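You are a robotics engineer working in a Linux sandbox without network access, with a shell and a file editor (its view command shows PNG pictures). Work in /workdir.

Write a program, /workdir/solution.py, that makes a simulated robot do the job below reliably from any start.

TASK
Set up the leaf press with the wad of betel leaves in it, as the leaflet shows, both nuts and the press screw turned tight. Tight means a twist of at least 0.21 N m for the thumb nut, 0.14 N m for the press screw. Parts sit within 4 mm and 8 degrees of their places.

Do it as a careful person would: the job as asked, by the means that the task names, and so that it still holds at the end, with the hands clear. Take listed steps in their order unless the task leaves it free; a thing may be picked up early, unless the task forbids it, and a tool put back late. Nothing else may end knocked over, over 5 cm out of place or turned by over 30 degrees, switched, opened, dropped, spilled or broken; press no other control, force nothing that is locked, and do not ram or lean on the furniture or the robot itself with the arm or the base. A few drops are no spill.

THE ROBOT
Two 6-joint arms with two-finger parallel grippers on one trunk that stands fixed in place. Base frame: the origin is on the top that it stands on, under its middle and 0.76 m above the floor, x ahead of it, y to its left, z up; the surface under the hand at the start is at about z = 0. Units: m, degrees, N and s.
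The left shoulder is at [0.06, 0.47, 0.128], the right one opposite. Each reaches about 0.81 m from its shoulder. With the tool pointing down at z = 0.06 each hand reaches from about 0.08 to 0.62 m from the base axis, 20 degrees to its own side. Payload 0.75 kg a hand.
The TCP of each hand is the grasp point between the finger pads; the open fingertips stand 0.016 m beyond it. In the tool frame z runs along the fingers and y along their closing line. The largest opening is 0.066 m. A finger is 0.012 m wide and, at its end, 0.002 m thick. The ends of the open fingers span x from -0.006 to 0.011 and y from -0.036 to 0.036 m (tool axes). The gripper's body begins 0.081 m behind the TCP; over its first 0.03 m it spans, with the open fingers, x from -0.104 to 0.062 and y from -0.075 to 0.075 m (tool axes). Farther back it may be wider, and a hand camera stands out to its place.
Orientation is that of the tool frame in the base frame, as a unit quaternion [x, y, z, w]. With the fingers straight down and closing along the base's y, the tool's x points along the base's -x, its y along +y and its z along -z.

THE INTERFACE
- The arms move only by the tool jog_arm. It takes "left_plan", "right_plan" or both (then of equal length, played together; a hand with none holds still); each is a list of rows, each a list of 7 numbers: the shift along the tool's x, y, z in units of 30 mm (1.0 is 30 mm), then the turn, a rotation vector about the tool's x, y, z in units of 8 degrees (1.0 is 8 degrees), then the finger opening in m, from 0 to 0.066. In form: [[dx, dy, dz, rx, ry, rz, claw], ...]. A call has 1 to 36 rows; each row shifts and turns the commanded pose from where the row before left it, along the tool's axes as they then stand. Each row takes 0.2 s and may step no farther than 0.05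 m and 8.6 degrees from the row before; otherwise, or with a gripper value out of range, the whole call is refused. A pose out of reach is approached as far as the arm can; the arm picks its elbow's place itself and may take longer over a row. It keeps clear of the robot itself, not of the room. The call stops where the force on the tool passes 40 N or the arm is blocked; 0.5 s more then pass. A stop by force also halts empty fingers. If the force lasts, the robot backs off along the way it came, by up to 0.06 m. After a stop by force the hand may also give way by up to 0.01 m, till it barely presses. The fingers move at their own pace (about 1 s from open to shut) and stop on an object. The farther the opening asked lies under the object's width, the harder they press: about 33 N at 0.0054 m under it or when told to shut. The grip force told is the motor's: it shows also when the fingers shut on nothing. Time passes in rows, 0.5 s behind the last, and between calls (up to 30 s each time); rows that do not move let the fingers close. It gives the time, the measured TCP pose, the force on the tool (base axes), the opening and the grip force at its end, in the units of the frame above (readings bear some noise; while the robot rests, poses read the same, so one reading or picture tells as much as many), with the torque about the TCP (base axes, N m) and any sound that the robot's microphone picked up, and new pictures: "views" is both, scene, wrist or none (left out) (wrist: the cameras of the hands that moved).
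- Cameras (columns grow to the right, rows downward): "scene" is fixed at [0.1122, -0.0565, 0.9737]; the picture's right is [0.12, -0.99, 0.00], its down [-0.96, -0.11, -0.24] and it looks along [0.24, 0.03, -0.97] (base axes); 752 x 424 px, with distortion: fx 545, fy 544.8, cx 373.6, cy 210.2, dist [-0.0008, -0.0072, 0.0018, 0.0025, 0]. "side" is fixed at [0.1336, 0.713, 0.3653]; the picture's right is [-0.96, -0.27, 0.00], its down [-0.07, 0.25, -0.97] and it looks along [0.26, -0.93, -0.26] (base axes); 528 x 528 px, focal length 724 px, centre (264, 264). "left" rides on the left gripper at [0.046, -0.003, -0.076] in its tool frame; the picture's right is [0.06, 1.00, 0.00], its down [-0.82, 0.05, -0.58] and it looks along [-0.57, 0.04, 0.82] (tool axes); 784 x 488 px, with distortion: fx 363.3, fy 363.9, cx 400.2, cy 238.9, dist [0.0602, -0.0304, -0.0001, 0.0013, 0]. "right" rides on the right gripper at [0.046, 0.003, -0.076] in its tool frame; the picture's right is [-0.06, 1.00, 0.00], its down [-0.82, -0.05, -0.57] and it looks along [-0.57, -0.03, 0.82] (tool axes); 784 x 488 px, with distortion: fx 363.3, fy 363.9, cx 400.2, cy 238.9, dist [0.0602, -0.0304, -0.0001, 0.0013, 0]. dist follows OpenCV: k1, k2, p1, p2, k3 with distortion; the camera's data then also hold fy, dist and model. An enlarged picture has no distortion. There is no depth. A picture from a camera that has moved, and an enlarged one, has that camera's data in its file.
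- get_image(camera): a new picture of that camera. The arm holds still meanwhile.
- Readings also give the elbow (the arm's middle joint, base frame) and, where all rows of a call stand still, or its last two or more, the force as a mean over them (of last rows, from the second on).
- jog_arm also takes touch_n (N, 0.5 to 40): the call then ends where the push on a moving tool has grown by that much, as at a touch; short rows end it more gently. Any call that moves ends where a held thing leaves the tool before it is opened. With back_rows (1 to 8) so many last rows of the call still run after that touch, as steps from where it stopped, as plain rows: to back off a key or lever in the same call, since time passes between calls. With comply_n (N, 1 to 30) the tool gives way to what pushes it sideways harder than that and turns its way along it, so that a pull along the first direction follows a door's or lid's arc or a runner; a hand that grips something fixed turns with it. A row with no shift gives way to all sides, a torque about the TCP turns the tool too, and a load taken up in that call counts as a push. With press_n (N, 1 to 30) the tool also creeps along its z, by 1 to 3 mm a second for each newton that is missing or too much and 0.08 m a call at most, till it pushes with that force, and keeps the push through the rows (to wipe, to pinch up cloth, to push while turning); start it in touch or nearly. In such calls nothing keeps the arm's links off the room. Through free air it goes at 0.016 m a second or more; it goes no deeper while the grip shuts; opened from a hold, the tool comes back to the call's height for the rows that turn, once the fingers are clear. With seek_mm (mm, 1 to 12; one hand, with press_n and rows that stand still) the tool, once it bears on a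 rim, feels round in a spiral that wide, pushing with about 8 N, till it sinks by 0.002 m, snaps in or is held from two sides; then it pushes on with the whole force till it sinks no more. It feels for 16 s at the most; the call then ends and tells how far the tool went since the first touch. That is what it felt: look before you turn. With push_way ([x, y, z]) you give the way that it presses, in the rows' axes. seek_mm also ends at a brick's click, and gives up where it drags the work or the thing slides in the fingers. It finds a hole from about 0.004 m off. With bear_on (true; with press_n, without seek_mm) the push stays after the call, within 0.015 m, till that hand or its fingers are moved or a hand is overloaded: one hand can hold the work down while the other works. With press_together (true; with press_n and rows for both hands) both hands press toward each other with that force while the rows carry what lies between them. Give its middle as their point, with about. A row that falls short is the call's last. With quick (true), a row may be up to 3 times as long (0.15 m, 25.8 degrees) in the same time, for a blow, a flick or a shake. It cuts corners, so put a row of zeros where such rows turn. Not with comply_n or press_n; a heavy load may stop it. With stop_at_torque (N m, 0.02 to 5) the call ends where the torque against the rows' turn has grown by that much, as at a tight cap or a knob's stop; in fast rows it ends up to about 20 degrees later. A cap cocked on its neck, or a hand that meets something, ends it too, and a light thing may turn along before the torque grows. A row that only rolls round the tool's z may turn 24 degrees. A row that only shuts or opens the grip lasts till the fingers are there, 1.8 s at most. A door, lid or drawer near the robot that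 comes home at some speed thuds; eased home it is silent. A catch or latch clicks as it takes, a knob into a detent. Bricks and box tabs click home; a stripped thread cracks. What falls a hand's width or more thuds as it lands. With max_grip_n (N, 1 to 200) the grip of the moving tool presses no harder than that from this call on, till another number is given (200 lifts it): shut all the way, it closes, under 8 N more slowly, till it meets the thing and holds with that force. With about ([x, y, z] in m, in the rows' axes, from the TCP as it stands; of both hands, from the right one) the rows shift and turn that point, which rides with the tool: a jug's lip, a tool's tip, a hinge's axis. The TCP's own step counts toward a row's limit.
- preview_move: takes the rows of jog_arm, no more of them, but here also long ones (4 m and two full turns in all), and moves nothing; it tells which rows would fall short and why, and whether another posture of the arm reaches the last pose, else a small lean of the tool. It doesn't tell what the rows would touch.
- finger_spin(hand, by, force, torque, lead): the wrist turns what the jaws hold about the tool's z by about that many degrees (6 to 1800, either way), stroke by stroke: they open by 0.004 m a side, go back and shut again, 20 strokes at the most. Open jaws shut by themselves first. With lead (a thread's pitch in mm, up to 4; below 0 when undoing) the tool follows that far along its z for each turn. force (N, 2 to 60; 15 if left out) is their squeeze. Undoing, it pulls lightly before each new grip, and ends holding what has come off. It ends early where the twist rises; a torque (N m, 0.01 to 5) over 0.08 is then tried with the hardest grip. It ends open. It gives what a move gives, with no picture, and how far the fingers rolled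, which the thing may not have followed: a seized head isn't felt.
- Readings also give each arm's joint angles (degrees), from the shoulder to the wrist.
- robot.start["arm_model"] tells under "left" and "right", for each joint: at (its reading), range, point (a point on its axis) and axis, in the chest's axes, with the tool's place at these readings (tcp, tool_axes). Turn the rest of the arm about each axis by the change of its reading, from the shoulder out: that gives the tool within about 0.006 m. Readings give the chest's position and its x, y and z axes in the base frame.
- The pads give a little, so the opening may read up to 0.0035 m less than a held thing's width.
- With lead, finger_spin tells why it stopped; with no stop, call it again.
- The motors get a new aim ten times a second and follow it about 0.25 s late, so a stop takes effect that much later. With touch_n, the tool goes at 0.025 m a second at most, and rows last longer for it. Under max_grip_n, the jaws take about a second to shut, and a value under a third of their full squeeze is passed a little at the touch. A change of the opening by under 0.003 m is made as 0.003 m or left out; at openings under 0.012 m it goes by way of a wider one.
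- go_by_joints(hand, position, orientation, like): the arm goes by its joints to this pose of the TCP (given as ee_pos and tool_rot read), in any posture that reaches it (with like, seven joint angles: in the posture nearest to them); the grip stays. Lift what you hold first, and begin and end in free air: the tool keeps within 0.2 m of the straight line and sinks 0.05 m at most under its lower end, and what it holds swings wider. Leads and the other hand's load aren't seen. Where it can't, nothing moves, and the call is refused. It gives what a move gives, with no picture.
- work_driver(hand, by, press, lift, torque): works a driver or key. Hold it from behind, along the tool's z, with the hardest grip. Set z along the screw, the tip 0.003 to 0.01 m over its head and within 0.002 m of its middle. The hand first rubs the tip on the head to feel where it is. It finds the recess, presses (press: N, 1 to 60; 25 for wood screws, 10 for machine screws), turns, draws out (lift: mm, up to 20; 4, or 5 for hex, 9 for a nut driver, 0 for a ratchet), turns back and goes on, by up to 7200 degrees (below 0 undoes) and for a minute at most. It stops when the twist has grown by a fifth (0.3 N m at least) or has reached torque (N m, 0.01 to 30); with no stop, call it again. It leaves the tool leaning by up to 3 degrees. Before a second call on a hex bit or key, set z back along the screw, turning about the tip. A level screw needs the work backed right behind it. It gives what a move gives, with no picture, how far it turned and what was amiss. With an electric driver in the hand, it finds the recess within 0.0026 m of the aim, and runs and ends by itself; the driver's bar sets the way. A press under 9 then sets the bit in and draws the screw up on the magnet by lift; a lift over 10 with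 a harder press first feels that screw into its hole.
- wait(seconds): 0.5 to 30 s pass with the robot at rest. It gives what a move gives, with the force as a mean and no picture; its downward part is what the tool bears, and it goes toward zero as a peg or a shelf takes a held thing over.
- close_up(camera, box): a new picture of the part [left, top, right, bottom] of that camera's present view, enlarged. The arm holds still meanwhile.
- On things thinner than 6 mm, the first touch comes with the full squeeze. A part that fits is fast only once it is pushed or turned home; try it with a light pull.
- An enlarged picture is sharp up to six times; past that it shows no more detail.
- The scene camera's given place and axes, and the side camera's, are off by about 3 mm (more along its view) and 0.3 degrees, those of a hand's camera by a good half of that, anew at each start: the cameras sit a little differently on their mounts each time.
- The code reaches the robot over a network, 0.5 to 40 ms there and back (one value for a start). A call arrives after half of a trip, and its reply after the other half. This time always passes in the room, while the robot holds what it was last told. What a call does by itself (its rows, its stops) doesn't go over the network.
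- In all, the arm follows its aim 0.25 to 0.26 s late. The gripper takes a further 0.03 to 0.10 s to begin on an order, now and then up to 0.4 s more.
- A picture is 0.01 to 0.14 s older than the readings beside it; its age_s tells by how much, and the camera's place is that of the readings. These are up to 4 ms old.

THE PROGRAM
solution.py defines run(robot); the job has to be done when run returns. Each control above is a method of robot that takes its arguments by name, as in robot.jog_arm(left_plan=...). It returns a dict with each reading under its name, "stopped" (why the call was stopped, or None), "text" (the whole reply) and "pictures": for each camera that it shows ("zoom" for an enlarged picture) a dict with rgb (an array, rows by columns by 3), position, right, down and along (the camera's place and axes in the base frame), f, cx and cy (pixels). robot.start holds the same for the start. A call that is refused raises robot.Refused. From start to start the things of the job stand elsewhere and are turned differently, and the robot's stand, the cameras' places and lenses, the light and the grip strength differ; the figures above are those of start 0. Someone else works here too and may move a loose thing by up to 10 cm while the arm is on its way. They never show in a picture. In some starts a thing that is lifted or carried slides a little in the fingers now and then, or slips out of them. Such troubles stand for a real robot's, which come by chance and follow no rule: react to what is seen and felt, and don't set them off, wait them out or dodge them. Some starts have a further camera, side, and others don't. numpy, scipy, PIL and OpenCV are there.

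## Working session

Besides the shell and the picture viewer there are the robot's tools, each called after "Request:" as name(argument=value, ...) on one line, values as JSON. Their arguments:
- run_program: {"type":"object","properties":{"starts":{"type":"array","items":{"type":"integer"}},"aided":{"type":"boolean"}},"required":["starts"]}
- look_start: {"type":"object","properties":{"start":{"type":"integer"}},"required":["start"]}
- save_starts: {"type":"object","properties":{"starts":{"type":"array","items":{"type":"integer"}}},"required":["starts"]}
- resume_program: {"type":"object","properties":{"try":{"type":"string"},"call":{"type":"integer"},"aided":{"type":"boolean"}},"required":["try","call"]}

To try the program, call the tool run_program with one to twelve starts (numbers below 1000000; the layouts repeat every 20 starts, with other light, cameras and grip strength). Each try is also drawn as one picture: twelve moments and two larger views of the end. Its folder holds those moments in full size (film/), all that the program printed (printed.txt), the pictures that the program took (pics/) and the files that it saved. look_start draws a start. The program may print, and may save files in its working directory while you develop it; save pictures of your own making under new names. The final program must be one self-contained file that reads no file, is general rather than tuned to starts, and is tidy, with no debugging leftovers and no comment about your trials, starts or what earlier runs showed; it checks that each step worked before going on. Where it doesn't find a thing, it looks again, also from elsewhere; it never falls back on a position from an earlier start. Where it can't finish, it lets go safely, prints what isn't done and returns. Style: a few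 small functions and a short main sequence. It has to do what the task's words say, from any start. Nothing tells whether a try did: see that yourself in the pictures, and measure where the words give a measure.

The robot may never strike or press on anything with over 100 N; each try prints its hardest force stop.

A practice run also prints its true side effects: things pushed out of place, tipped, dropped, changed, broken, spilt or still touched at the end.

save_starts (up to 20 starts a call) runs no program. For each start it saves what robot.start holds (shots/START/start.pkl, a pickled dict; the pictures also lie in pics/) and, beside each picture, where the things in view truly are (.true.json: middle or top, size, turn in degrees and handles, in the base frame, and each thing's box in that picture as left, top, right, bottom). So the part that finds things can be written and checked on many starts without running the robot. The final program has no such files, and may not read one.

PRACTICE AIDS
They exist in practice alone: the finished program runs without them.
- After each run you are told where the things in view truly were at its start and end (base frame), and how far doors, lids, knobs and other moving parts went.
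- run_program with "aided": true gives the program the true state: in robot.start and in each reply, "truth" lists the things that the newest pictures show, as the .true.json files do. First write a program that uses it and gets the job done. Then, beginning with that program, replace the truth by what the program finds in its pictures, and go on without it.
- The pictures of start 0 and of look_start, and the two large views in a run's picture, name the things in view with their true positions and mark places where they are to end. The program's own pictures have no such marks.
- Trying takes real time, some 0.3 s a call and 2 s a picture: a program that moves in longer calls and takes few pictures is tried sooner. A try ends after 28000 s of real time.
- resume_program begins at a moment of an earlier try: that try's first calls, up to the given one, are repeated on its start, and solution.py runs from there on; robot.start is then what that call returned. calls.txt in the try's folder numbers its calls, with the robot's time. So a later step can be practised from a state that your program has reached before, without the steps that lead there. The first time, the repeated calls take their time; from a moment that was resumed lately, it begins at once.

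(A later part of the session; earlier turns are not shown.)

Request:
run_program(starts=[200,201,202,203,204,205], aided=false)

```text
start 200: the program ran to its end; ended at 1213 s after 770 calls; force stops 0; side effects: none; picture: runs/056_start200/film.png
truly, at the start (base frame, m): leaf press frame middle [0.325, -0.035, 0.072], turned -57.0 degrees; juice beaker middle [0.239, 0.132, 0.034], turned 110.0 degrees; strainer basket middle [0.321, 0.149, 0.033], turned -89.0 degrees; betel leaf wad middle [0.485, 0.177, 0.017], turned 10.0 degrees; piston middle [0.474, 0.084, 0.027], turned 63.0 degrees; crossbar middle [0.2, -0.274, 0.019], turned 168.0 degrees; thumb nut middle [0.378, -0.257, 0.015], turned 36.0 degrees; thumb nut middle [0.393, -0.191, 0.015], turned -28.0 degrees; press screw middle [0.5, -0.254, 0.029], turned 112.0 degrees; strainer board middle [0.346, 0.15, 0.004], turned -89.0 degrees; crossbar board middle [0.355, -0.238, 0.017], turned -90.0 degrees; steel cup of fennel seeds middle [0.38, -0.35, 0.02], turned -90.0 degrees; steel cup of rock sugar middle [0.47, -0.355, 0.02], turned -90.0 degrees; steel cup of cardamom pods middle [0.415, -0.435, 0.02], turned -90.0 degrees; fresh betel leaf middle [0.397, 0.316, 0.005], its own corners [[0.359, 0.355, 0.005], [0.345, 0.306, 0.006], [0.402, 0.29, 0.005], [0.416, 0.337, 0.004]], 100% lying open; fresh betel leaf middle [0.321, 0.355, 0.005], its own corners [[0.297, 0.298, 0.004], [0.355, 0.304, 0.005], [0.325, 0.42, 0.004], [0.321, 0.42, 0.004]], 100% lying open
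truly, at the end (base frame, m): leaf press frame middle [0.325, -0.035, 0.072], turned -57.0 degrees; juice beaker middle [0.324, -0.035, 0.042], turned 33.0 degrees; strainer basket middle [0.324, -0.034, 0.063], turned -29.0 degrees; betel leaf wad middle [0.326, -0.034, 0.051], turned 41.0 degrees; piston middle [0.325, -0.034, 0.082], turned 45.0 degrees; crossbar middle [0.325, -0.036, 0.124], turned 123.0 degrees; thumb nut middle [0.358, -0.088, 0.134], turned 54.0 degrees; thumb nut middle [0.291, 0.017, 0.134], turned -11.0 degrees; press screw middle [0.325, -0.036, 0.138], turned -118.0 degrees; napkin middle [0.31, 0.585, 0.002], its own corners [[0.233, 0.653, 0.001], [0.232, 0.647, 0.002], [0.237, 0.648, 0.003], [0.239, 0.65, 0.004]], 27% lying open; fresh betel leaf middle [0.321, 0.355, 0.005], its own corners [[0.297, 0.298, 0.004], [0.355, 0.304, 0.005], [0.325, 0.42, 0.004], [0.321, 0.42, 0.004]], 100% lying open; steel cup of cardamom pods middle [0.415, -0.435, 0.02], turned -90.0 degrees; steel cup of fennel seeds middle [0.38, -0.35, 0.02], turned -90.0 degrees; fresh betel leaf middle [0.399, 0.394, 0.005], its own corners [[0.341, 0.411, 0.004], [0.356, 0.352, 0.006], [0.412, 0.362, 0.005], [0.395, 0.429, 0.004]], 100% lying open; steel thali middle [0.37, 0.36, 0.012], turned -90.0 degrees; side plate middle [0.31, -0.635, 0.01], turned -90.0 degrees
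Trying again: the basket has slid in the fingers.

start 201: the program ran to its end; ended at 1257 s after 778 calls; force stops 0; side effects: none; picture: runs/056_start201/film.png
truly, at the start (base frame, m): leaf press frame middle [0.248, 0.055, 0.072], turned -96.0 degrees; juice beaker middle [0.17, 0.271, 0.034], turned -171.0 degrees; strainer basket middle [0.265, 0.208, 0.033], turned -23.0 degrees; betel leaf wad middle [0.355, 0.25, 0.017], turned -90.0 degrees; piston middle [0.44, 0.214, 0.03], turned -7.0 degrees; crossbar middle [0.248, -0.137, 0.015], turned 95.0 degrees; thumb nut middle [0.346, -0.171, 0.015], turned 7.0 degrees; thumb nut middle [0.401, -0.073, 0.01], turned -13.0 degrees; press screw middle [0.318, -0.087, 0.02], turned -78.0 degrees; crossbar board middle [0.305, -0.132, 0.017], turned -91.0 degrees; strainer board middle [0.305, 0.25, 0.004], turned -90.0 degrees; steel cup of fennel seeds middle [0.33, -0.25, 0.02], turned -90.0 degrees; fresh betel leaf middle [0.347, 0.416, 0.005], its own corners [[0.309, 0.455, 0.005], [0.295, 0.406, 0.006], [0.352, 0.39, 0.005], [0.366, 0.437, 0.004]], 100% lying open; steel cup of rock sugar middle [0.42, -0.255, 0.02], turned -90.0 degrees; fresh betel leaf middle [0.271, 0.455, 0.005], its own corners [[0.247, 0.398, 0.004], [0.305, 0.404, 0.005], [0.275, 0.52, 0.004], [0.271, 0.52, 0.004]], 100% lying open; leaflet middle [0.592, -0.005, 0.133], turned -93.0 degrees
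truly, at the end (base frame, m): leaf press frame middle [0.246, 0.055, 0.072], turned -98.0 degrees; juice beaker middle [0.246, 0.055, 0.042], turned -123.0 degrees; strainer basket middle [0.247, 0.055, 0.063], turned 19.0 degrees; betel leaf wad middle [0.244, 0.056, 0.051], turned -109.0 degrees; piston middle [0.247, 0.055, 0.082], turned -21.0 degrees; crossbar middle [0.246, 0.054, 0.124], turned -98.0 degrees; thumb nut middle [0.237, -0.007, 0.134], turned 28.0 degrees; thumb nut middle [0.254, 0.116, 0.134], turned -36.0 degrees; press screw middle [0.246, 0.054, 0.138], turned -49.0 degrees; fresh betel leaf middle [0.271, 0.455, 0.005], its own corners [[0.247, 0.398, 0.004], [0.305, 0.404, 0.005], [0.275, 0.52, 0.004], [0.271, 0.52, 0.004]], 100% lying open; side plate middle [0.26, -0.535, 0.01], turned -90.0 degrees; steel thali middle [0.32, 0.46, 0.012], turned -90.0 degrees; fresh betel leaf middle [0.349, 0.494, 0.005], its own corners [[0.291, 0.511, 0.004], [0.306, 0.452, 0.006], [0.362, 0.462, 0.005], [0.345, 0.529, 0.004]], 100% lying open; fresh betel leaf middle [0.347, 0.416, 0.005], its own corners [[0.309, 0.455, 0.005], [0.295, 0.406, 0.006], [0.352, 0.39, 0.005], [0.366, 0.437, 0.004]], 100% lying open; steel cup of cardamom pods middle [0.365, -0.335, 0.02], turned -90.0 degrees; lid middle [0.51, -0.55, 0.059], turned -12.0 degrees
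Trying again: the nut isn't where it was.

start 202: the program ran to its end; ended at 1325 s after 799 calls; force stops 0; side effects: none; picture: runs/056_start202/film.png
truly, at the start (base frame, m): leaf press frame middle [0.342, -0.062, 0.072], turned -102.0 degrees; juice beaker middle [0.246, 0.085, 0.032], turned 153.0 degrees; strainer basket middle [0.33, 0.15, 0.033], turned -90.0 degrees; betel leaf wad middle [0.498, 0.185, 0.017], turned 174.0 degrees; piston middle [0.499, 0.125, 0.03], turned -124.0 degrees; crossbar middle [0.285, -0.266, 0.025], turned 0.0 degrees; thumb nut middle [0.186, -0.206, 0.008], turned 6.0 degrees; thumb nut middle [0.236, -0.186, 0.015], turned -56.0 degrees; press screw middle [0.481, -0.183, 0.029], turned 23.0 degrees; crossbar board middle [0.355, -0.238, 0.017], turned -90.0 degrees; steel cup of fennel seeds middle [0.38, -0.35, 0.02], turned -90.0 degrees; steel cup of rock sugar middle [0.47, -0.355, 0.02], turned -90.0 degrees; strainer board middle [0.355, 0.15, 0.004], turned -90.0 degrees; steel cup of cardamom pods middle [0.415, -0.435, 0.02], turned -90.0 degrees; leaflet middle [0.648, -0.09, 0.133], turned -91.0 degrees; lid middle [0.6, -0.48, 0.093], turned -102.0 degrees
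truly, at the end (base frame, m): leaf press frame middle [0.342, -0.062, 0.072], turned -102.0 degrees; juice beaker middle [0.342, -0.061, 0.042], turned 108.0 degrees; strainer basket middle [0.342, -0.06, 0.063], turned -41.0 degrees; betel leaf wad middle [0.343, -0.06, 0.051], turned 138.0 degrees; piston middle [0.342, -0.061, 0.082], turned -93.0 degrees; crossbar middle [0.343, -0.062, 0.124], turned -102.0 degrees; thumb nut middle [0.355, -0.002, 0.134], turned -54.0 degrees; thumb nut middle [0.33, -0.123, 0.134], turned -43.0 degrees; press screw middle [0.343, -0.062, 0.138], turned 177.0 degrees; napkin middle [0.31, 0.585, 0.002], its own corners [[0.233, 0.653, 0.001], [0.232, 0.647, 0.002], [0.237, 0.648, 0.003], [0.239, 0.65, 0.004]], 27% lying open; fresh betel leaf middle [0.321, 0.355, 0.005], its own corners [[0.297, 0.298, 0.004], [0.355, 0.304, 0.005], [0.324, 0.42, 0.004], [0.321, 0.42, 0.004]], 100% lying open; steel cup of cardamom pods middle [0.415, -0.435, 0.02], turned -90.0 degrees; fresh betel leaf middle [0.399, 0.394, 0.005], its own corners [[0.341, 0.411, 0.004], [0.356, 0.352, 0.006], [0.412, 0.362, 0.005], [0.395, 0.429, 0.004]], 100% lying open; steel cup of fennel seeds middle [0.38, -0.35, 0.02], turned -90.0 degrees; steel thali middle [0.37, 0.36, 0.012], turned -90.0 degrees; side plate middle [0.31, -0.635, 0.01], turned -90.0 degrees

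start 203: the program ran to its end; ended at 1249 s after 770 calls; force stops 0; side effects: none; picture: runs/056_start203/film.png
truly, at the start (base frame, m): leaf press frame middle [0.301, -0.004, 0.072], turned -87.0 degrees; juice beaker middle [0.169, 0.159, 0.034], turned -13.0 degrees; strainer basket middle [0.29, 0.196, 0.033], turned -89.0 degrees; betel leaf wad middle [0.381, 0.227, 0.017], turned -175.0 degrees; piston middle [0.421, 0.168, 0.03], turned -72.0 degrees; crossbar middle [0.235, -0.216, 0.025], turned 0.0 degrees; thumb nut middle [0.263, -0.126, 0.008], turned 175.0 degrees; thumb nut middle [0.437, -0.183, 0.015], turned -162.0 degrees; press screw middle [0.351, -0.145, 0.029], turned 126.0 degrees; strainer board middle [0.315, 0.196, 0.004], turned -89.0 degrees; crossbar board middle [0.305, -0.188, 0.017], turned -90.0 degrees; steel cup of fennel seeds middle [0.33, -0.3, 0.02], turned -90.0 degrees; steel cup of rock sugar middle [0.42, -0.305, 0.02], turned -90.0 degrees; fresh betel leaf middle [0.347, 0.366, 0.005], its own corners [[0.309, 0.405, 0.005], [0.295, 0.356, 0.006], [0.352, 0.34, 0.005], [0.366, 0.387, 0.004]], 100% lying open; leaflet middle [0.595, -0.076, 0.133], turned -92.0 degrees; steel cup of cardamom pods middle [0.365, -0.385, 0.02], turned -90.0 degrees
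truly, at the end (base frame, m): leaf press frame middle [0.301, -0.004, 0.072], turned -88.0 degrees; juice beaker middle [0.302, -0.005, 0.042], turned 8.0 degrees; strainer basket middle [0.303, -0.004, 0.063], turned -60.0 degrees; betel leaf wad middle [0.304, -0.004, 0.051], turned 150.0 degrees; piston middle [0.304, -0.004, 0.082], turned -80.0 degrees; crossbar middle [0.301, -0.004, 0.124], turned -88.0 degrees; thumb nut middle [0.304, -0.066, 0.134], turned 113.0 degrees; thumb nut middle [0.299, 0.058, 0.134], turned -144.0 degrees; press screw middle [0.301, -0.004, 0.138], turned -180.0 degrees; fresh betel leaf middle [0.271, 0.405, 0.005], its own corners [[0.247, 0.348, 0.004], [0.305, 0.354, 0.005], [0.275, 0.47, 0.004], [0.271, 0.47, 0.004]], 100% lying open; steel thali middle [0.32, 0.41, 0.012], turned -90.0 degrees; fresh betel leaf middle [0.349, 0.444, 0.005], its own corners [[0.291, 0.461, 0.004], [0.306, 0.402, 0.006], [0.362, 0.412, 0.005], [0.345, 0.479, 0.004]], 100% lying open; side plate middle [0.26, -0.585, 0.01], turned -90.0 degrees; fresh betel leaf middle [0.347, 0.366, 0.005], its own corners [[0.309, 0.405, 0.005], [0.295, 0.356, 0.006], [0.352, 0.34, 0.005], [0.366, 0.387, 0.004]], 100% lying open; steel cup of cardamom pods middle [0.365, -0.385, 0.02], turned -90.0 degrees; napkin middle [0.26, 0.635, 0.002], its own corners [[0.183, 0.703, 0.001], [0.182, 0.697, 0.002], [0.187, 0.698, 0.003], [0.189, 0.7, 0.004]], 27% lying open

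start 204: the program ran to its end; ended at 1377 s after 847 calls; force stops 0; side effects: none; picture: runs/056_start204/film.png
truly, at the start (base frame, m): leaf press frame middle [0.265, -0.039, 0.072], turned -61.0 degrees; juice beaker middle [0.173, 0.106, 0.034], turned 91.0 degrees; strainer basket middle [0.258, 0.142, 0.033], turned 53.0 degrees; betel leaf wad middle [0.35, 0.109, 0.017], turned -96.0 degrees; piston middle [0.418, 0.175, 0.03], turned 8.0 degrees; crossbar middle [0.199, -0.301, 0.015], turned 179.0 degrees; thumb nut middle [0.136, -0.2, 0.008], turned 75.0 degrees; thumb nut middle [0.303, -0.227, 0.015], turned -19.0 degrees; press screw middle [0.389, -0.273, 0.029], turned -103.0 degrees; crossbar board middle [0.305, -0.238, 0.017], turned -90.0 degrees; strainer board middle [0.305, 0.15, 0.004], turned -90.0 degrees; steel cup of fennel seeds middle [0.33, -0.35, 0.02], turned -90.0 degrees; leaflet middle [0.595, -0.105, 0.133], turned -92.0 degrees; steel cup of rock sugar middle [0.42, -0.355, 0.02], turned -90.0 degrees; fresh betel leaf middle [0.347, 0.316, 0.005], its own corners [[0.309, 0.355, 0.005], [0.295, 0.306, 0.006], [0.352, 0.29, 0.005], [0.366, 0.337, 0.004]], 100% lying open; fresh betel leaf middle [0.271, 0.355, 0.005], its own corners [[0.247, 0.298, 0.004], [0.305, 0.304, 0.005], [0.275, 0.42, 0.004], [0.271, 0.42, 0.004]], 100% lying open
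truly, at the end (base frame, m): leaf press frame middle [0.261, -0.04, 0.072], turned -59.0 degrees; juice beaker middle [0.261, -0.041, 0.042], turned 35.0 degrees; strainer basket middle [0.261, -0.041, 0.063], turned 4.0 degrees; betel leaf wad middle [0.259, -0.04, 0.051], turned -135.0 degrees; piston middle [0.261, -0.042, 0.082], turned -39.0 degrees; crossbar middle [0.261, -0.04, 0.124], turned 121.0 degrees; thumb nut middle [0.23, 0.013, 0.134], turned 113.0 degrees; thumb nut middle [0.293, -0.093, 0.134], turned -16.0 degrees; press screw middle [0.261, -0.04, 0.138], turned -120.0 degrees; steel cup of cardamom pods middle [0.365, -0.435, 0.02], turned -90.0 degrees; fresh betel leaf middle [0.349, 0.394, 0.005], its own corners [[0.291, 0.411, 0.004], [0.306, 0.352, 0.006], [0.362, 0.362, 0.005], [0.345, 0.429, 0.004]], 100% lying open; fresh betel leaf middle [0.271, 0.355, 0.005], its own corners [[0.247, 0.298, 0.004], [0.305, 0.304, 0.005], [0.275, 0.42, 0.004], [0.271, 0.42, 0.004]], 100% lying open; steel thali middle [0.32, 0.36, 0.012], turned -90.0 degrees; steel cup of fennel seeds middle [0.33, -0.35, 0.02], turned -90.0 degrees; side plate middle [0.26, -0.635, 0.01], turned -90.0 degrees; fresh betel leaf middle [0.347, 0.316, 0.005], its own corners [[0.309, 0.355, 0.005], [0.295, 0.306, 0.006], [0.352, 0.29, 0.005], [0.366, 0.337, 0.004]], 100% lying open
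Trying again: the basket isn't where it was.

start 205: the program ran to its end; ended at 1229 s after 745 calls; force stops 0; side effects: none; picture: runs/056_start205/film.png
truly, at the start (base frame, m): leaf press frame middle [0.287, 0.01, 0.072], turned -64.0 degrees; juice beaker middle [0.132, 0.206, 0.032], turned -82.0 degrees; strainer basket middle [0.28, 0.2, 0.033], turned -90.0 degrees; betel leaf wad middle [0.211, 0.195, 0.017], turned -138.0 degrees; piston middle [0.44, 0.164, 0.03], turned -1.0 degrees; crossbar middle [0.236, -0.205, 0.025], turned -5.0 degrees; thumb nut middle [0.196, -0.143, 0.015], turned -95.0 degrees; thumb nut middle [0.312, -0.139, 0.015], turned 158.0 degrees; press screw middle [0.427, -0.166, 0.029], turned 20.0 degrees; strainer board middle [0.305, 0.2, 0.004], turned -90.0 degrees; crossbar board middle [0.308, -0.183, 0.017], turned -95.0 degrees; fresh betel leaf middle [0.347, 0.366, 0.005], its own corners [[0.309, 0.405, 0.005], [0.295, 0.356, 0.006], [0.352, 0.34, 0.005], [0.366, 0.387, 0.004]], 100% lying open; steel cup of fennel seeds middle [0.33, -0.3, 0.02], turned -90.0 degrees; fresh betel leaf middle [0.271, 0.405, 0.005], its own corners [[0.247, 0.348, 0.004], [0.305, 0.354, 0.005], [0.275, 0.47, 0.004], [0.271, 0.47, 0.004]], 100% lying open; steel thali middle [0.32, 0.41, 0.012], turned -90.0 degrees; leaflet middle [0.593, -0.03, 0.133], turned -90.0 degrees
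truly, at the end (base frame, m): leaf press frame middle [0.288, 0.01, 0.072], turned -63.0 degrees; juice beaker middle [0.289, 0.01, 0.042], turned -97.0 degrees; strainer basket middle [0.289, 0.011, 0.063], turned -143.0 degrees; betel leaf wad middle [0.288, 0.011, 0.051], turned -173.0 degrees; piston middle [0.289, 0.011, 0.082], turned -9.0 degrees; crossbar middle [0.288, 0.01, 0.124], turned -63.0 degrees; thumb nut middle [0.316, -0.046, 0.134], turned -102.0 degrees; thumb nut middle [0.26, 0.065, 0.134], turned -177.0 degrees; press screw middle [0.288, 0.01, 0.138], turned -26.0 degrees; fresh betel leaf middle [0.271, 0.405, 0.005], its own corners [[0.247, 0.348, 0.004], [0.305, 0.354, 0.005], [0.275, 0.47, 0.004], [0.271, 0.47, 0.004]], 100% lying open; steel thali middle [0.32, 0.41, 0.012], turned -90.0 degrees; fresh betel leaf middle [0.349, 0.444, 0.005], its own corners [[0.291, 0.461, 0.004], [0.306, 0.402, 0.006], [0.362, 0.412, 0.005], [0.345, 0.479, 0.004]], 100% lying open; side plate middle [0.26, -0.585, 0.01], turned -90.0 degrees; steel cup of cardamom pods middle [0.365, -0.385, 0.02], turned -90.0 degrees; fresh betel leaf middle [0.347, 0.366, 0.005], its own corners [[0.309, 0.405, 0.005], [0.295, 0.356, 0.006], [0.352, 0.34, 0.005], [0.366, 0.387, 0.004]], 100% lying open; napkin middle [0.26, 0.635, 0.002], its own corners [[0.183, 0.703, 0.001], [0.182, 0.697, 0.002], [0.187, 0.698, 0.003], [0.189, 0.7, 0.004]], 27% lying open
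```

View /workdir/runs/056_start203/film.png

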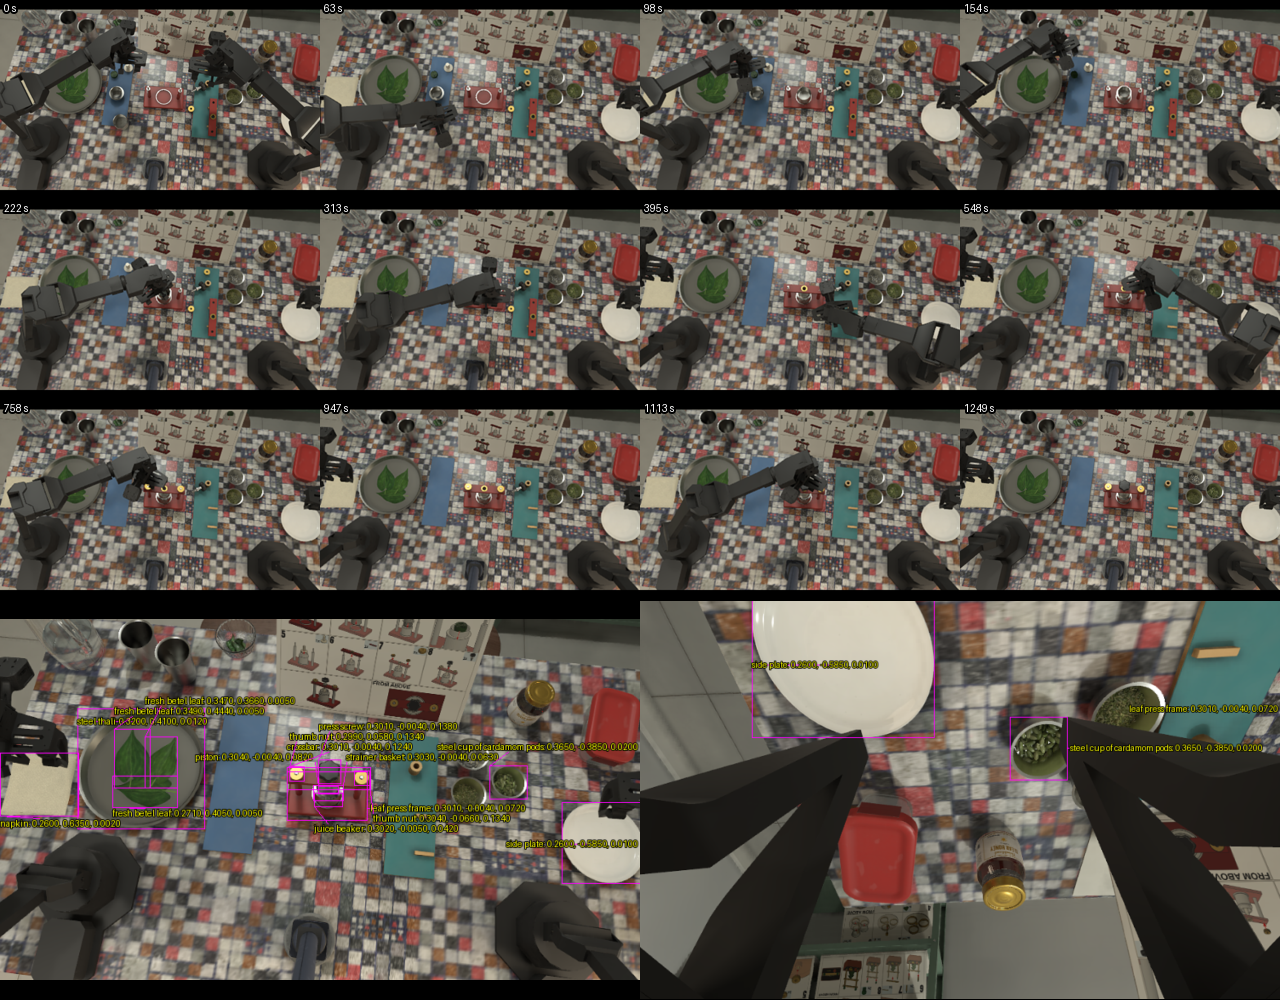

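```bash
cd /workdir && ls runs/056_start203 | head && tail -25 runs/056_start203/calls.txt | cut -c1-260; grep -n "twist" src/g_arm.py
```

```text
calls.txt
film
film.png
pics
printed.txt
solution.py
746 1219.7 s jog_arm
747 1221.2 s jog_arm
748 1222.1 s jog_arm
749 1223.0 s jog_arm
750 1223.0 s get_image
751 1224.2 s jog_arm
752 1224.9 s jog_arm
753 1225.6 s jog_arm
754 1226.3 s jog_arm
755 1227.1 s jog_arm
756 1227.8 s jog_arm
757 1228.5 s jog_arm
758 1230.2 s jog_arm
759 1231.4 s jog_arm
760 1232.1 s jog_arm
761 1233.6 s jog_arm
762 1234.5 s jog_arm
763 1236.0 s jog_arm
764 1236.0 s get_image
765 1238.6 s jog_arm
766 1240.1 s jog_arm
767 1240.1 s get_image
768 1242.5 s jog_arm
769 1243.8 s jog_arm
770 1248.7 s jog_arm
36:        self.force, self.twist, self.squeeze = np.array(get("ft_force")), -self.read[:3, 2] @ get("moment"), get("finger_force")
```

Request:
run_program(starts=[206,207,208,210,213,214], aided=false)

```text
start 206: the program ran to its end; ended at 1256 s after 754 calls; force stops 0; side effects: none; picture: runs/057_start206/film.png
truly, at the start (base frame, m): leaf press frame middle [0.299, 0.063, 0.072], turned -82.0 degrees; juice beaker middle [0.187, 0.247, 0.034], turned -89.0 degrees; strainer basket middle [0.348, 0.233, 0.033], turned -22.0 degrees; betel leaf wad middle [0.435, 0.19, 0.014], turned -74.0 degrees; piston middle [0.26, 0.235, 0.03], turned -140.0 degrees; crossbar middle [0.207, -0.148, 0.025], turned -1.0 degrees; thumb nut middle [0.131, -0.102, 0.01], turned -30.0 degrees; thumb nut middle [0.324, -0.081, 0.015], turned 161.0 degrees; press screw middle [0.445, -0.088, 0.029], turned 165.0 degrees; crossbar board middle [0.309, -0.127, 0.017], turned -91.0 degrees; strainer board middle [0.302,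 0.248, 0.004], turned -89.0 degrees; steel cup of fennel seeds middle [0.33, -0.25, 0.02], turned -90.0 degrees; steel cup of rock sugar middle [0.42, -0.255, 0.02], turned -90.0 degrees; leaflet middle [0.597, 0.01, 0.133], turned -90.0 degrees; steel cup of cardamom pods middle [0.365, -0.335, 0.02], turned -90.0 degrees; fresh betel leaf middle [0.347, 0.416, 0.005], its own corners [[0.309, 0.455, 0.005], [0.295, 0.406, 0.006], [0.352, 0.39, 0.005], [0.366, 0.437, 0.004]], 100% lying open
truly, at the end (base frame, m): leaf press frame middle [0.301, 0.059, 0.072], turned -86.0 degrees; juice beaker middle [0.301, 0.059, 0.042], turned -17.0 degrees; strainer basket middle [0.301, 0.059, 0.063], turned -23.0 degrees; betel leaf wad middle [0.302, 0.058, 0.051], turned -70.0 degrees; piston middle [0.301, 0.059, 0.082], turned -147.0 degrees; crossbar middle [0.301, 0.06, 0.124], turned 95.0 degrees; thumb nut middle [0.306, -0.002, 0.134], turned -148.0 degrees; thumb nut middle [0.296, 0.121, 0.134], turned 90.0 degrees; press screw middle [0.301, 0.06, 0.138], turned -121.0 degrees; fresh betel leaf middle [0.271, 0.455, 0.005], its own corners [[0.247, 0.398, 0.004], [0.305, 0.404, 0.005], [0.275, 0.52, 0.004], [0.271, 0.52, 0.004]], 100% lying open; side plate middle [0.26, -0.535, 0.01], turned -90.0 degrees; steel thali middle [0.32, 0.46, 0.012], turned -90.0 degrees; fresh betel leaf middle [0.349, 0.494, 0.005], its own corners [[0.291, 0.511, 0.004], [0.306, 0.452, 0.006], [0.362, 0.462, 0.005], [0.345, 0.529, 0.004]], 100% lying open; fresh betel leaf middle [0.347, 0.416, 0.005], its own corners [[0.309, 0.455, 0.005], [0.295, 0.406, 0.006], [0.352, 0.39, 0.005], [0.366, 0.437, 0.004]], 100% lying open; steel cup of cardamom pods middle [0.365, -0.335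, 0.02], turned -90.0 degrees; lid middle [0.51, -0.55, 0.059], turned -12.0 degrees

start 207: the program ran to its end; ended at 1503 s after 899 calls; force stops 0; side effects: none; picture: runs/057_start207/film.png
truly, at the start (base frame, m): leaf press frame middle [0.29, -0.015, 0.072], turned -73.0 degrees; juice beaker middle [0.13, 0.216, 0.031], turned -50.0 degrees; strainer basket middle [0.248, 0.196, 0.033], turned -30.0 degrees; betel leaf wad middle [0.355, 0.2, 0.017], turned -90.0 degrees; piston middle [0.447, 0.135, 0.027], turned -108.0 degrees; crossbar middle [0.192, -0.25, 0.02], turned 24.0 degrees; thumb nut middle [0.168, -0.149, 0.015], turned -171.0 degrees; thumb nut middle [0.307, -0.156, 0.015], turned 2.0 degrees; press screw middle [0.443, -0.218, 0.029], turned 78.0 degrees; strainer board middle [0.305, 0.2, 0.004], turned -90.0 degrees; crossbar board middle [0.304, -0.188, 0.017], turned -89.0 degrees; steel cup of fennel seeds middle [0.33, -0.3, 0.02], turned -90.0 degrees; steel cup of rock sugar middle [0.42, -0.305, 0.02], turned -90.0 degrees; leaflet middle [0.592, -0.032, 0.133], turned -89.0 degrees; fresh betel leaf middle [0.347, 0.366, 0.005], its own corners [[0.309, 0.405, 0.005], [0.295, 0.356, 0.006], [0.352, 0.34, 0.005], [0.366, 0.387, 0.004]], 100% lying open; fresh betel leaf middle [0.271, 0.405, 0.005], its own corners [[0.247, 0.348, 0.004], [0.305, 0.354, 0.005], [0.275, 0.47, 0.004], [0.271, 0.47, 0.004]], 100% lying open
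truly, at the end (base frame, m): leaf press frame middle [0.289, -0.015, 0.072], turned -74.0 degrees; juice beaker middle [0.29, -0.015, 0.042], turned -17.0 degrees; strainer basket middle [0.29, -0.014, 0.063], turned 7.0 degrees; betel leaf wad middle [0.29, -0.016, 0.051], turned -111.0 degrees; piston middle [0.29, -0.014, 0.082], turned -138.0 degrees; crossbar middle [0.289, -0.014, 0.124], turned -74.0 degrees; thumb nut middle [0.307, -0.075, 0.134], turned 175.0 degrees; thumb nut middle [0.272, 0.044, 0.134], turned -3.0 degrees; press screw middle [0.289, -0.014, 0.138], turned -114.0 degrees; fresh betel leaf middle [0.271, 0.405, 0.005], its own corners [[0.247, 0.348, 0.004], [0.305, 0.354, 0.005], [0.275, 0.47, 0.004], [0.271, 0.47, 0.004]], 100% lying open; fresh betel leaf middle [0.349, 0.444, 0.005], its own corners [[0.291, 0.461, 0.004], [0.306, 0.402, 0.006], [0.362, 0.412, 0.005], [0.345, 0.479, 0.004]], 100% lying open; steel thali middle [0.32, 0.41, 0.012], turned -90.0 degrees; side plate middle [0.26, -0.585, 0.01], turned -90.0 degrees; steel cup of cardamom pods middle [0.365, -0.385, 0.02], turned -90.0 degrees; fresh betel leaf middle [0.347, 0.366, 0.005], its own corners [[0.309, 0.405, 0.005], [0.295, 0.356, 0.006], [0.352, 0.34, 0.005], [0.366, 0.387, 0.004]], 100% lying open; napkin middle [0.26, 0.635, 0.002], its own corners [[0.183, 0.703, 0.001], [0.182, 0.697, 0.002], [0.187, 0.698, 0.003], [0.189, 0.7, 0.004]], 27% lying open
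Trying again: the nut doesn't go in.
Trying again: the screw left the fingers.
Trying again: the screw left the fingers.

start 208: the program ran to its end; ended at 1223 s after 742 calls; force stops 0; side effects: none; picture: runs/057_start208/film.png
truly, at the start (base frame, m): leaf press frame middle [0.29, 0.0, 0.072], turned -76.0 degrees; juice beaker middle [0.133, 0.204, 0.032], turned 126.0 degrees; strainer basket middle [0.245, 0.164, 0.033], turned 103.0 degrees; betel leaf wad middle [0.355, 0.2, 0.017], turned -90.0 degrees; piston middle [0.432, 0.161, 0.03], turned 83.0 degrees; crossbar middle [0.427, -0.144, 0.015], turned -79.0 degrees; thumb nut middle [0.363, -0.228, 0.015], turned -89.0 degrees; thumb nut middle [0.232, -0.146, 0.015], turned -179.0 degrees; press screw middle [0.31, -0.143, 0.029], turned 178.0 degrees; crossbar board middle [0.299, -0.177, 0.017], turned -93.0 degrees; steel cup of fennel seeds middle [0.33, -0.3, 0.02], turned -90.0 degrees; strainer board middle [0.305, 0.2, 0.004], turned -90.0 degrees; steel cup of rock sugar middle [0.42, -0.305, 0.02], turned -90.0 degrees; steel cup of cardamom pods middle [0.365, -0.385, 0.02], turned -90.0 degrees; leaflet middle [0.588, -0.038, 0.133], turned -92.0 degrees; fresh betel leaf middle [0.347, 0.366, 0.005], its own corners [[0.309, 0.405, 0.005], [0.295, 0.356, 0.006], [0.352, 0.34, 0.005], [0.366, 0.387, 0.004]], 100% lying open
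truly, at the end (base frame, m): leaf press frame middle [0.288, 0.0, 0.072], turned -75.0 degrees; juice beaker middle [0.288, 0.0, 0.042], turned -115.0 degrees; strainer basket middle [0.288, 0.0, 0.063], turned 144.0 degrees; betel leaf wad middle [0.288, 0.0, 0.051], turned -118.0 degrees; piston middle [0.288, 0.0, 0.082], turned 77.0 degrees; crossbar middle [0.289, -0.001, 0.124], turned -75.0 degrees; thumb nut middle [0.272, 0.06, 0.134], turned 27.0 degrees; thumb nut middle [0.304, -0.06, 0.134], turned -179.0 degrees; press screw middle [0.289, -0.001, 0.138], turned -116.0 degrees; fresh betel leaf middle [0.271, 0.405, 0.005], its own corners [[0.247, 0.348, 0.004], [0.305, 0.354, 0.005], [0.275, 0.47, 0.004], [0.271, 0.47, 0.004]], 100% lying open; steel thali middle [0.32, 0.41, 0.012], turned -90.0 degrees; fresh betel leaf middle [0.349, 0.444, 0.005], its own corners [[0.291, 0.461, 0.004], [0.306, 0.402, 0.006], [0.362, 0.412, 0.005], [0.345, 0.479, 0.004]], 100% lying open; side plate middle [0.26, -0.585, 0.01], turned -90.0 degrees; steel cup of cardamom pods middle [0.365, -0.385, 0.02], turned -90.0 degrees; fresh betel leaf middle [0.347, 0.366, 0.005], its own corners [[0.309, 0.405, 0.005], [0.295, 0.356, 0.006], [0.352, 0.34, 0.005], [0.366, 0.387, 0.004]], 100% lying open; napkin middle [0.26, 0.635, 0.002], its own corners [[0.183, 0.703, 0.001], [0.182, 0.697, 0.002], [0.187, 0.698, 0.003], [0.189, 0.7, 0.004]], 27% lying open

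start 210: the program ran to its end; ended at 1305 s after 800 calls; force stops 0; side effects: none; picture: runs/057_start210/film.png
truly, at the start (base frame, m): leaf press frame middle [0.355, 0.048, 0.072], turned -113.0 degrees; juice beaker middle [0.181, 0.293, 0.031], turned -166.0 degrees; strainer basket middle [0.33, 0.25, 0.033], turned -90.0 degrees; betel leaf wad middle [0.405, 0.25, 0.017], turned -90.0 degrees; piston middle [0.473, 0.209, 0.03], turned -86.0 degrees; crossbar middle [0.289, -0.169, 0.025], turned -1.0 degrees; thumb nut middle [0.262, -0.113, 0.015], turned -177.0 degrees; thumb nut middle [0.35, -0.109, 0.015], turned 22.0 degrees; press screw middle [0.409, -0.107, 0.029], turned -128.0 degrees; crossbar board middle [0.359, -0.142, 0.017], turned -91.0 degrees; steel cup of fennel seeds middle [0.38, -0.25, 0.02], turned -90.0 degrees; strainer board middle [0.355, 0.25, 0.004], turned -90.0 degrees; steel cup of rock sugar middle [0.47, -0.255, 0.02], turned -90.0 degrees; leaflet middle [0.633, 0.019, 0.133], turned -90.0 degrees; steel cup of cardamom pods middle [0.415, -0.335, 0.02], turned -90.0 degrees; fresh betel leaf middle [0.397, 0.416, 0.005], its own corners [[0.359, 0.455, 0.005], [0.345, 0.406, 0.006], [0.402, 0.39, 0.005], [0.416, 0.437, 0.004]], 100% lying open
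truly, at the end (base frame, m): leaf press frame middle [0.356, 0.048, 0.072], turned -114.0 degrees; juice beaker middle [0.356, 0.047, 0.042], turned 148.0 degrees; strainer basket middle [0.356, 0.047, 0.063], turned -147.0 degrees; betel leaf wad middle [0.355, 0.047, 0.051], turned -114.0 degrees; piston middle [0.357, 0.046, 0.082], turned -94.0 degrees; crossbar middle [0.356, 0.048, 0.124], turned -114.0 degrees; thumb nut middle [0.331, -0.009, 0.134], turned 166.0 degrees; thumb nut middle [0.38, 0.105, 0.134], turned 39.0 degrees; press screw middle [0.356, 0.048, 0.138], turned 11.0 degrees; fresh betel leaf middle [0.321, 0.455, 0.005], its own corners [[0.297, 0.398, 0.004], [0.355, 0.404, 0.005], [0.325, 0.52, 0.004], [0.321, 0.52, 0.004]], 100% lying open; side plate middle [0.31, -0.535, 0.01], turned -90.0 degrees; steel thali middle [0.37, 0.46, 0.012], turned -90.0 degrees; fresh betel leaf middle [0.399, 0.494, 0.005], its own corners [[0.341, 0.511, 0.004], [0.356, 0.452, 0.006], [0.412, 0.462, 0.005], [0.395, 0.529, 0.004]], 100% lying open; fresh betel leaf middle [0.397, 0.416, 0.005], its own corners [[0.359, 0.455, 0.005], [0.345, 0.406, 0.006], [0.402, 0.39, 0.005], [0.416, 0.437, 0.004]], 100% lying open; steel cup of cardamom pods middle [0.415, -0.335, 0.02], turned -90.0 degrees; napkin middle [0.31, 0.685, 0.002], its own corners [[0.233, 0.753, 0.001], [0.232, 0.747, 0.002], [0.237, 0.748, 0.003], [0.239, 0.75, 0.004]], 27% lying open

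start 213: the program ran to its end; ended at 277 s after 194 calls; force stops 0; side effects: none; picture: runs/057_start213/film.png
truly, at the start (base frame, m): leaf press frame middle [0.277, -0.048, 0.072], turned -97.0 degrees; juice beaker middle [0.131, 0.13, 0.031], turned -77.0 degrees; strainer basket middle [0.25, 0.151, 0.033], turned -5.0 degrees; betel leaf wad middle [0.348, 0.178, 0.017], turned 11.0 degrees; piston middle [0.435, 0.084, 0.027], turned -151.0 degrees; crossbar middle [0.204, -0.263, 0.025], turned -2.0 degrees; thumb nut middle [0.182, -0.175, 0.011], turned 161.0 degrees; thumb nut middle [0.393, -0.264, 0.015], turned -130.0 degrees; press screw middle [0.312, -0.201, 0.029], turned 88.0 degrees; strainer board middle [0.305, 0.15, 0.004], turned -90.0 degrees; crossbar board middle [0.274, -0.237, 0.017], turned -92.0 degrees; steel cup of fennel seeds middle [0.33, -0.35, 0.02], turned -90.0 degrees; steel cup of rock sugar middle [0.42, -0.355, 0.02], turned -90.0 degrees; leaflet middle [0.597, -0.082, 0.133], turned -90.0 degrees; fresh betel leaf middle [0.347, 0.316, 0.005], its own corners [[0.309, 0.355, 0.005], [0.295, 0.306, 0.006], [0.352, 0.29, 0.005], [0.366, 0.337, 0.004]], 100% lying open; fresh betel leaf middle [0.271, 0.355, 0.005], its own corners [[0.247, 0.298, 0.004], [0.305, 0.304, 0.005], [0.275, 0.42, 0.004], [0.271, 0.42, 0.004]], 100% lying open
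truly, at the end (base frame, m): leaf press frame middle [0.277, -0.048, 0.072], turned -97.0 degrees; juice beaker middle [0.277, -0.049, 0.042], turned -51.0 degrees; strainer basket middle [0.277, -0.05, 0.063], turned 8.0 degrees; betel leaf wad middle [0.28, -0.048, 0.051], turned 8.0 degrees; piston middle [0.435, 0.084, 0.027], turned -151.0 degrees; crossbar middle [0.204, -0.263, 0.025], turned -2.0 degrees; thumb nut middle [0.182, -0.175, 0.011], turned 161.0 degrees; thumb nut middle [0.393, -0.264, 0.015], turned -130.0 degrees; press screw middle [0.312, -0.201, 0.029], turned 88.0 degrees; strainer board middle [0.305, 0.15, 0.004], turned -90.0 degrees; steel cup of cardamom pods middle [0.365, -0.435, 0.02], turned -90.0 degrees; crossbar board middle [0.274, -0.237, 0.017], turned -92.0 degrees; steel cup of fennel seeds middle [0.33, -0.35, 0.02], turned -90.0 degrees; side plate middle [0.26, -0.635, 0.01], turned -90.0 degrees; leaflet middle [0.597, -0.082, 0.133], turned -90.0 degrees; steel cup of rock sugar middle [0.42, -0.355, 0.02], turned -90.0 degrees
Trying again: stopped in row 3 (left hand): the arm was blocked; the commanded pose is now the measured one.
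Trying again: the left arm falls short.
Trying again: the left arm falls short.
Trying again: the left arm falls short.
Trying again: the left arm falls short.
Trying again: the left arm falls short.
Trying again: the left arm falls short.
Trying again: the left arm falls short.
Trying again: the left arm falls short.
Stopped: the left arm falls short. Not done: wad, piston, crossbar, nut, nut, screw
The hands aren't parked yet: the left arm falls short.
The hands aren't parked yet: the left arm falls short.
The hands aren't parked yet: the left arm falls short.

start 214: the program ran to its end; ended at 1384 s after 817 calls; force stops 0; side effects: none; picture: runs/057_start214/film.png
truly, at the start (base frame, m): leaf press frame middle [0.277, 0.015, 0.072], turned -95.0 degrees; juice beaker middle [0.151, 0.132, 0.031], turned 27.0 degrees; strainer basket middle [0.253, 0.195, 0.033], turned -114.0 degrees; betel leaf wad middle [0.355, 0.149, 0.017], turned -11.0 degrees; piston middle [0.425, 0.2, 0.03], turned -90.0 degrees; crossbar middle [0.235, -0.216, 0.025], turned 0.0 degrees; thumb nut middle [0.317, -0.126, 0.008], turned 41.0 degrees; thumb nut middle [0.24, -0.166, 0.015], turned -62.0 degrees; press screw middle [0.434, -0.195, 0.029], turned 157.0 degrees; strainer board middle [0.305, 0.2, 0.004], turned -90.0 degrees; crossbar board middle [0.305, -0.188, 0.017], turned -90.0 degrees; leaflet middle [0.587, -0.051, 0.133], turned -91.0 degrees; steel cup of fennel seeds middle [0.33, -0.3, 0.02], turned -90.0 degrees; steel cup of rock sugar middle [0.42, -0.305, 0.02], turned -90.0 degrees; fresh betel leaf middle [0.347, 0.366, 0.005], its own corners [[0.309, 0.405, 0.005], [0.295, 0.356, 0.006], [0.352, 0.34, 0.005], [0.366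, 0.387, 0.004]], 100% lying open; fresh betel leaf middle [0.271, 0.405, 0.005], its own corners [[0.247, 0.348, 0.004], [0.305, 0.354, 0.005], [0.275, 0.47, 0.004], [0.271, 0.47, 0.004]], 100% lying open
truly, at the end (base frame, m): leaf press frame middle [0.277, 0.014, 0.072], turned -96.0 degrees; juice beaker middle [0.276, 0.014, 0.042], turned 100.0 degrees; strainer basket middle [0.276, 0.013, 0.063], turned -152.0 degrees; betel leaf wad middle [0.275, 0.012, 0.051], turned -53.0 degrees; piston middle [0.276, 0.013, 0.082], turned -95.0 degrees; crossbar middle [0.278, 0.015, 0.124], turned -96.0 degrees; thumb nut middle [0.271, -0.047, 0.134], turned 21.0 degrees; thumb nut middle [0.283, 0.076, 0.134], turned -60.0 degrees; press screw middle [0.278, 0.015, 0.138], turned -142.0 degrees; fresh betel leaf middle [0.271, 0.405, 0.005], its own corners [[0.247, 0.348, 0.004], [0.305, 0.354, 0.005], [0.275, 0.47, 0.004], [0.271, 0.47, 0.004]], 100% lying open; steel thali middle [0.32, 0.41, 0.012], turned -90.0 degrees; fresh betel leaf middle [0.349, 0.444, 0.005], its own corners [[0.291, 0.461, 0.004], [0.306, 0.402, 0.006], [0.362, 0.412, 0.005], [0.345, 0.479, 0.004]], 100% lying open; side plate middle [0.26, -0.585, 0.01], turned -90.0 degrees; steel cup of cardamom pods middle [0.365, -0.385, 0.02], turned -90.0 degrees; fresh betel leaf middle [0.347, 0.366, 0.005], its own corners [[0.309, 0.405, 0.005], [0.295, 0.356, 0.006], [0.352, 0.34, 0.005], [0.366, 0.387, 0.004]], 100% lying open; napkin middle [0.26, 0.635, 0.002], its own corners [[0.183, 0.703, 0.001], [0.182, 0.697, 0.002], [0.187, 0.698, 0.003], [0.189, 0.7, 0.004]], 27% lying open
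Trying again: the piston has slid in the fingers.
Trying again: the nut doesn't go in.
```

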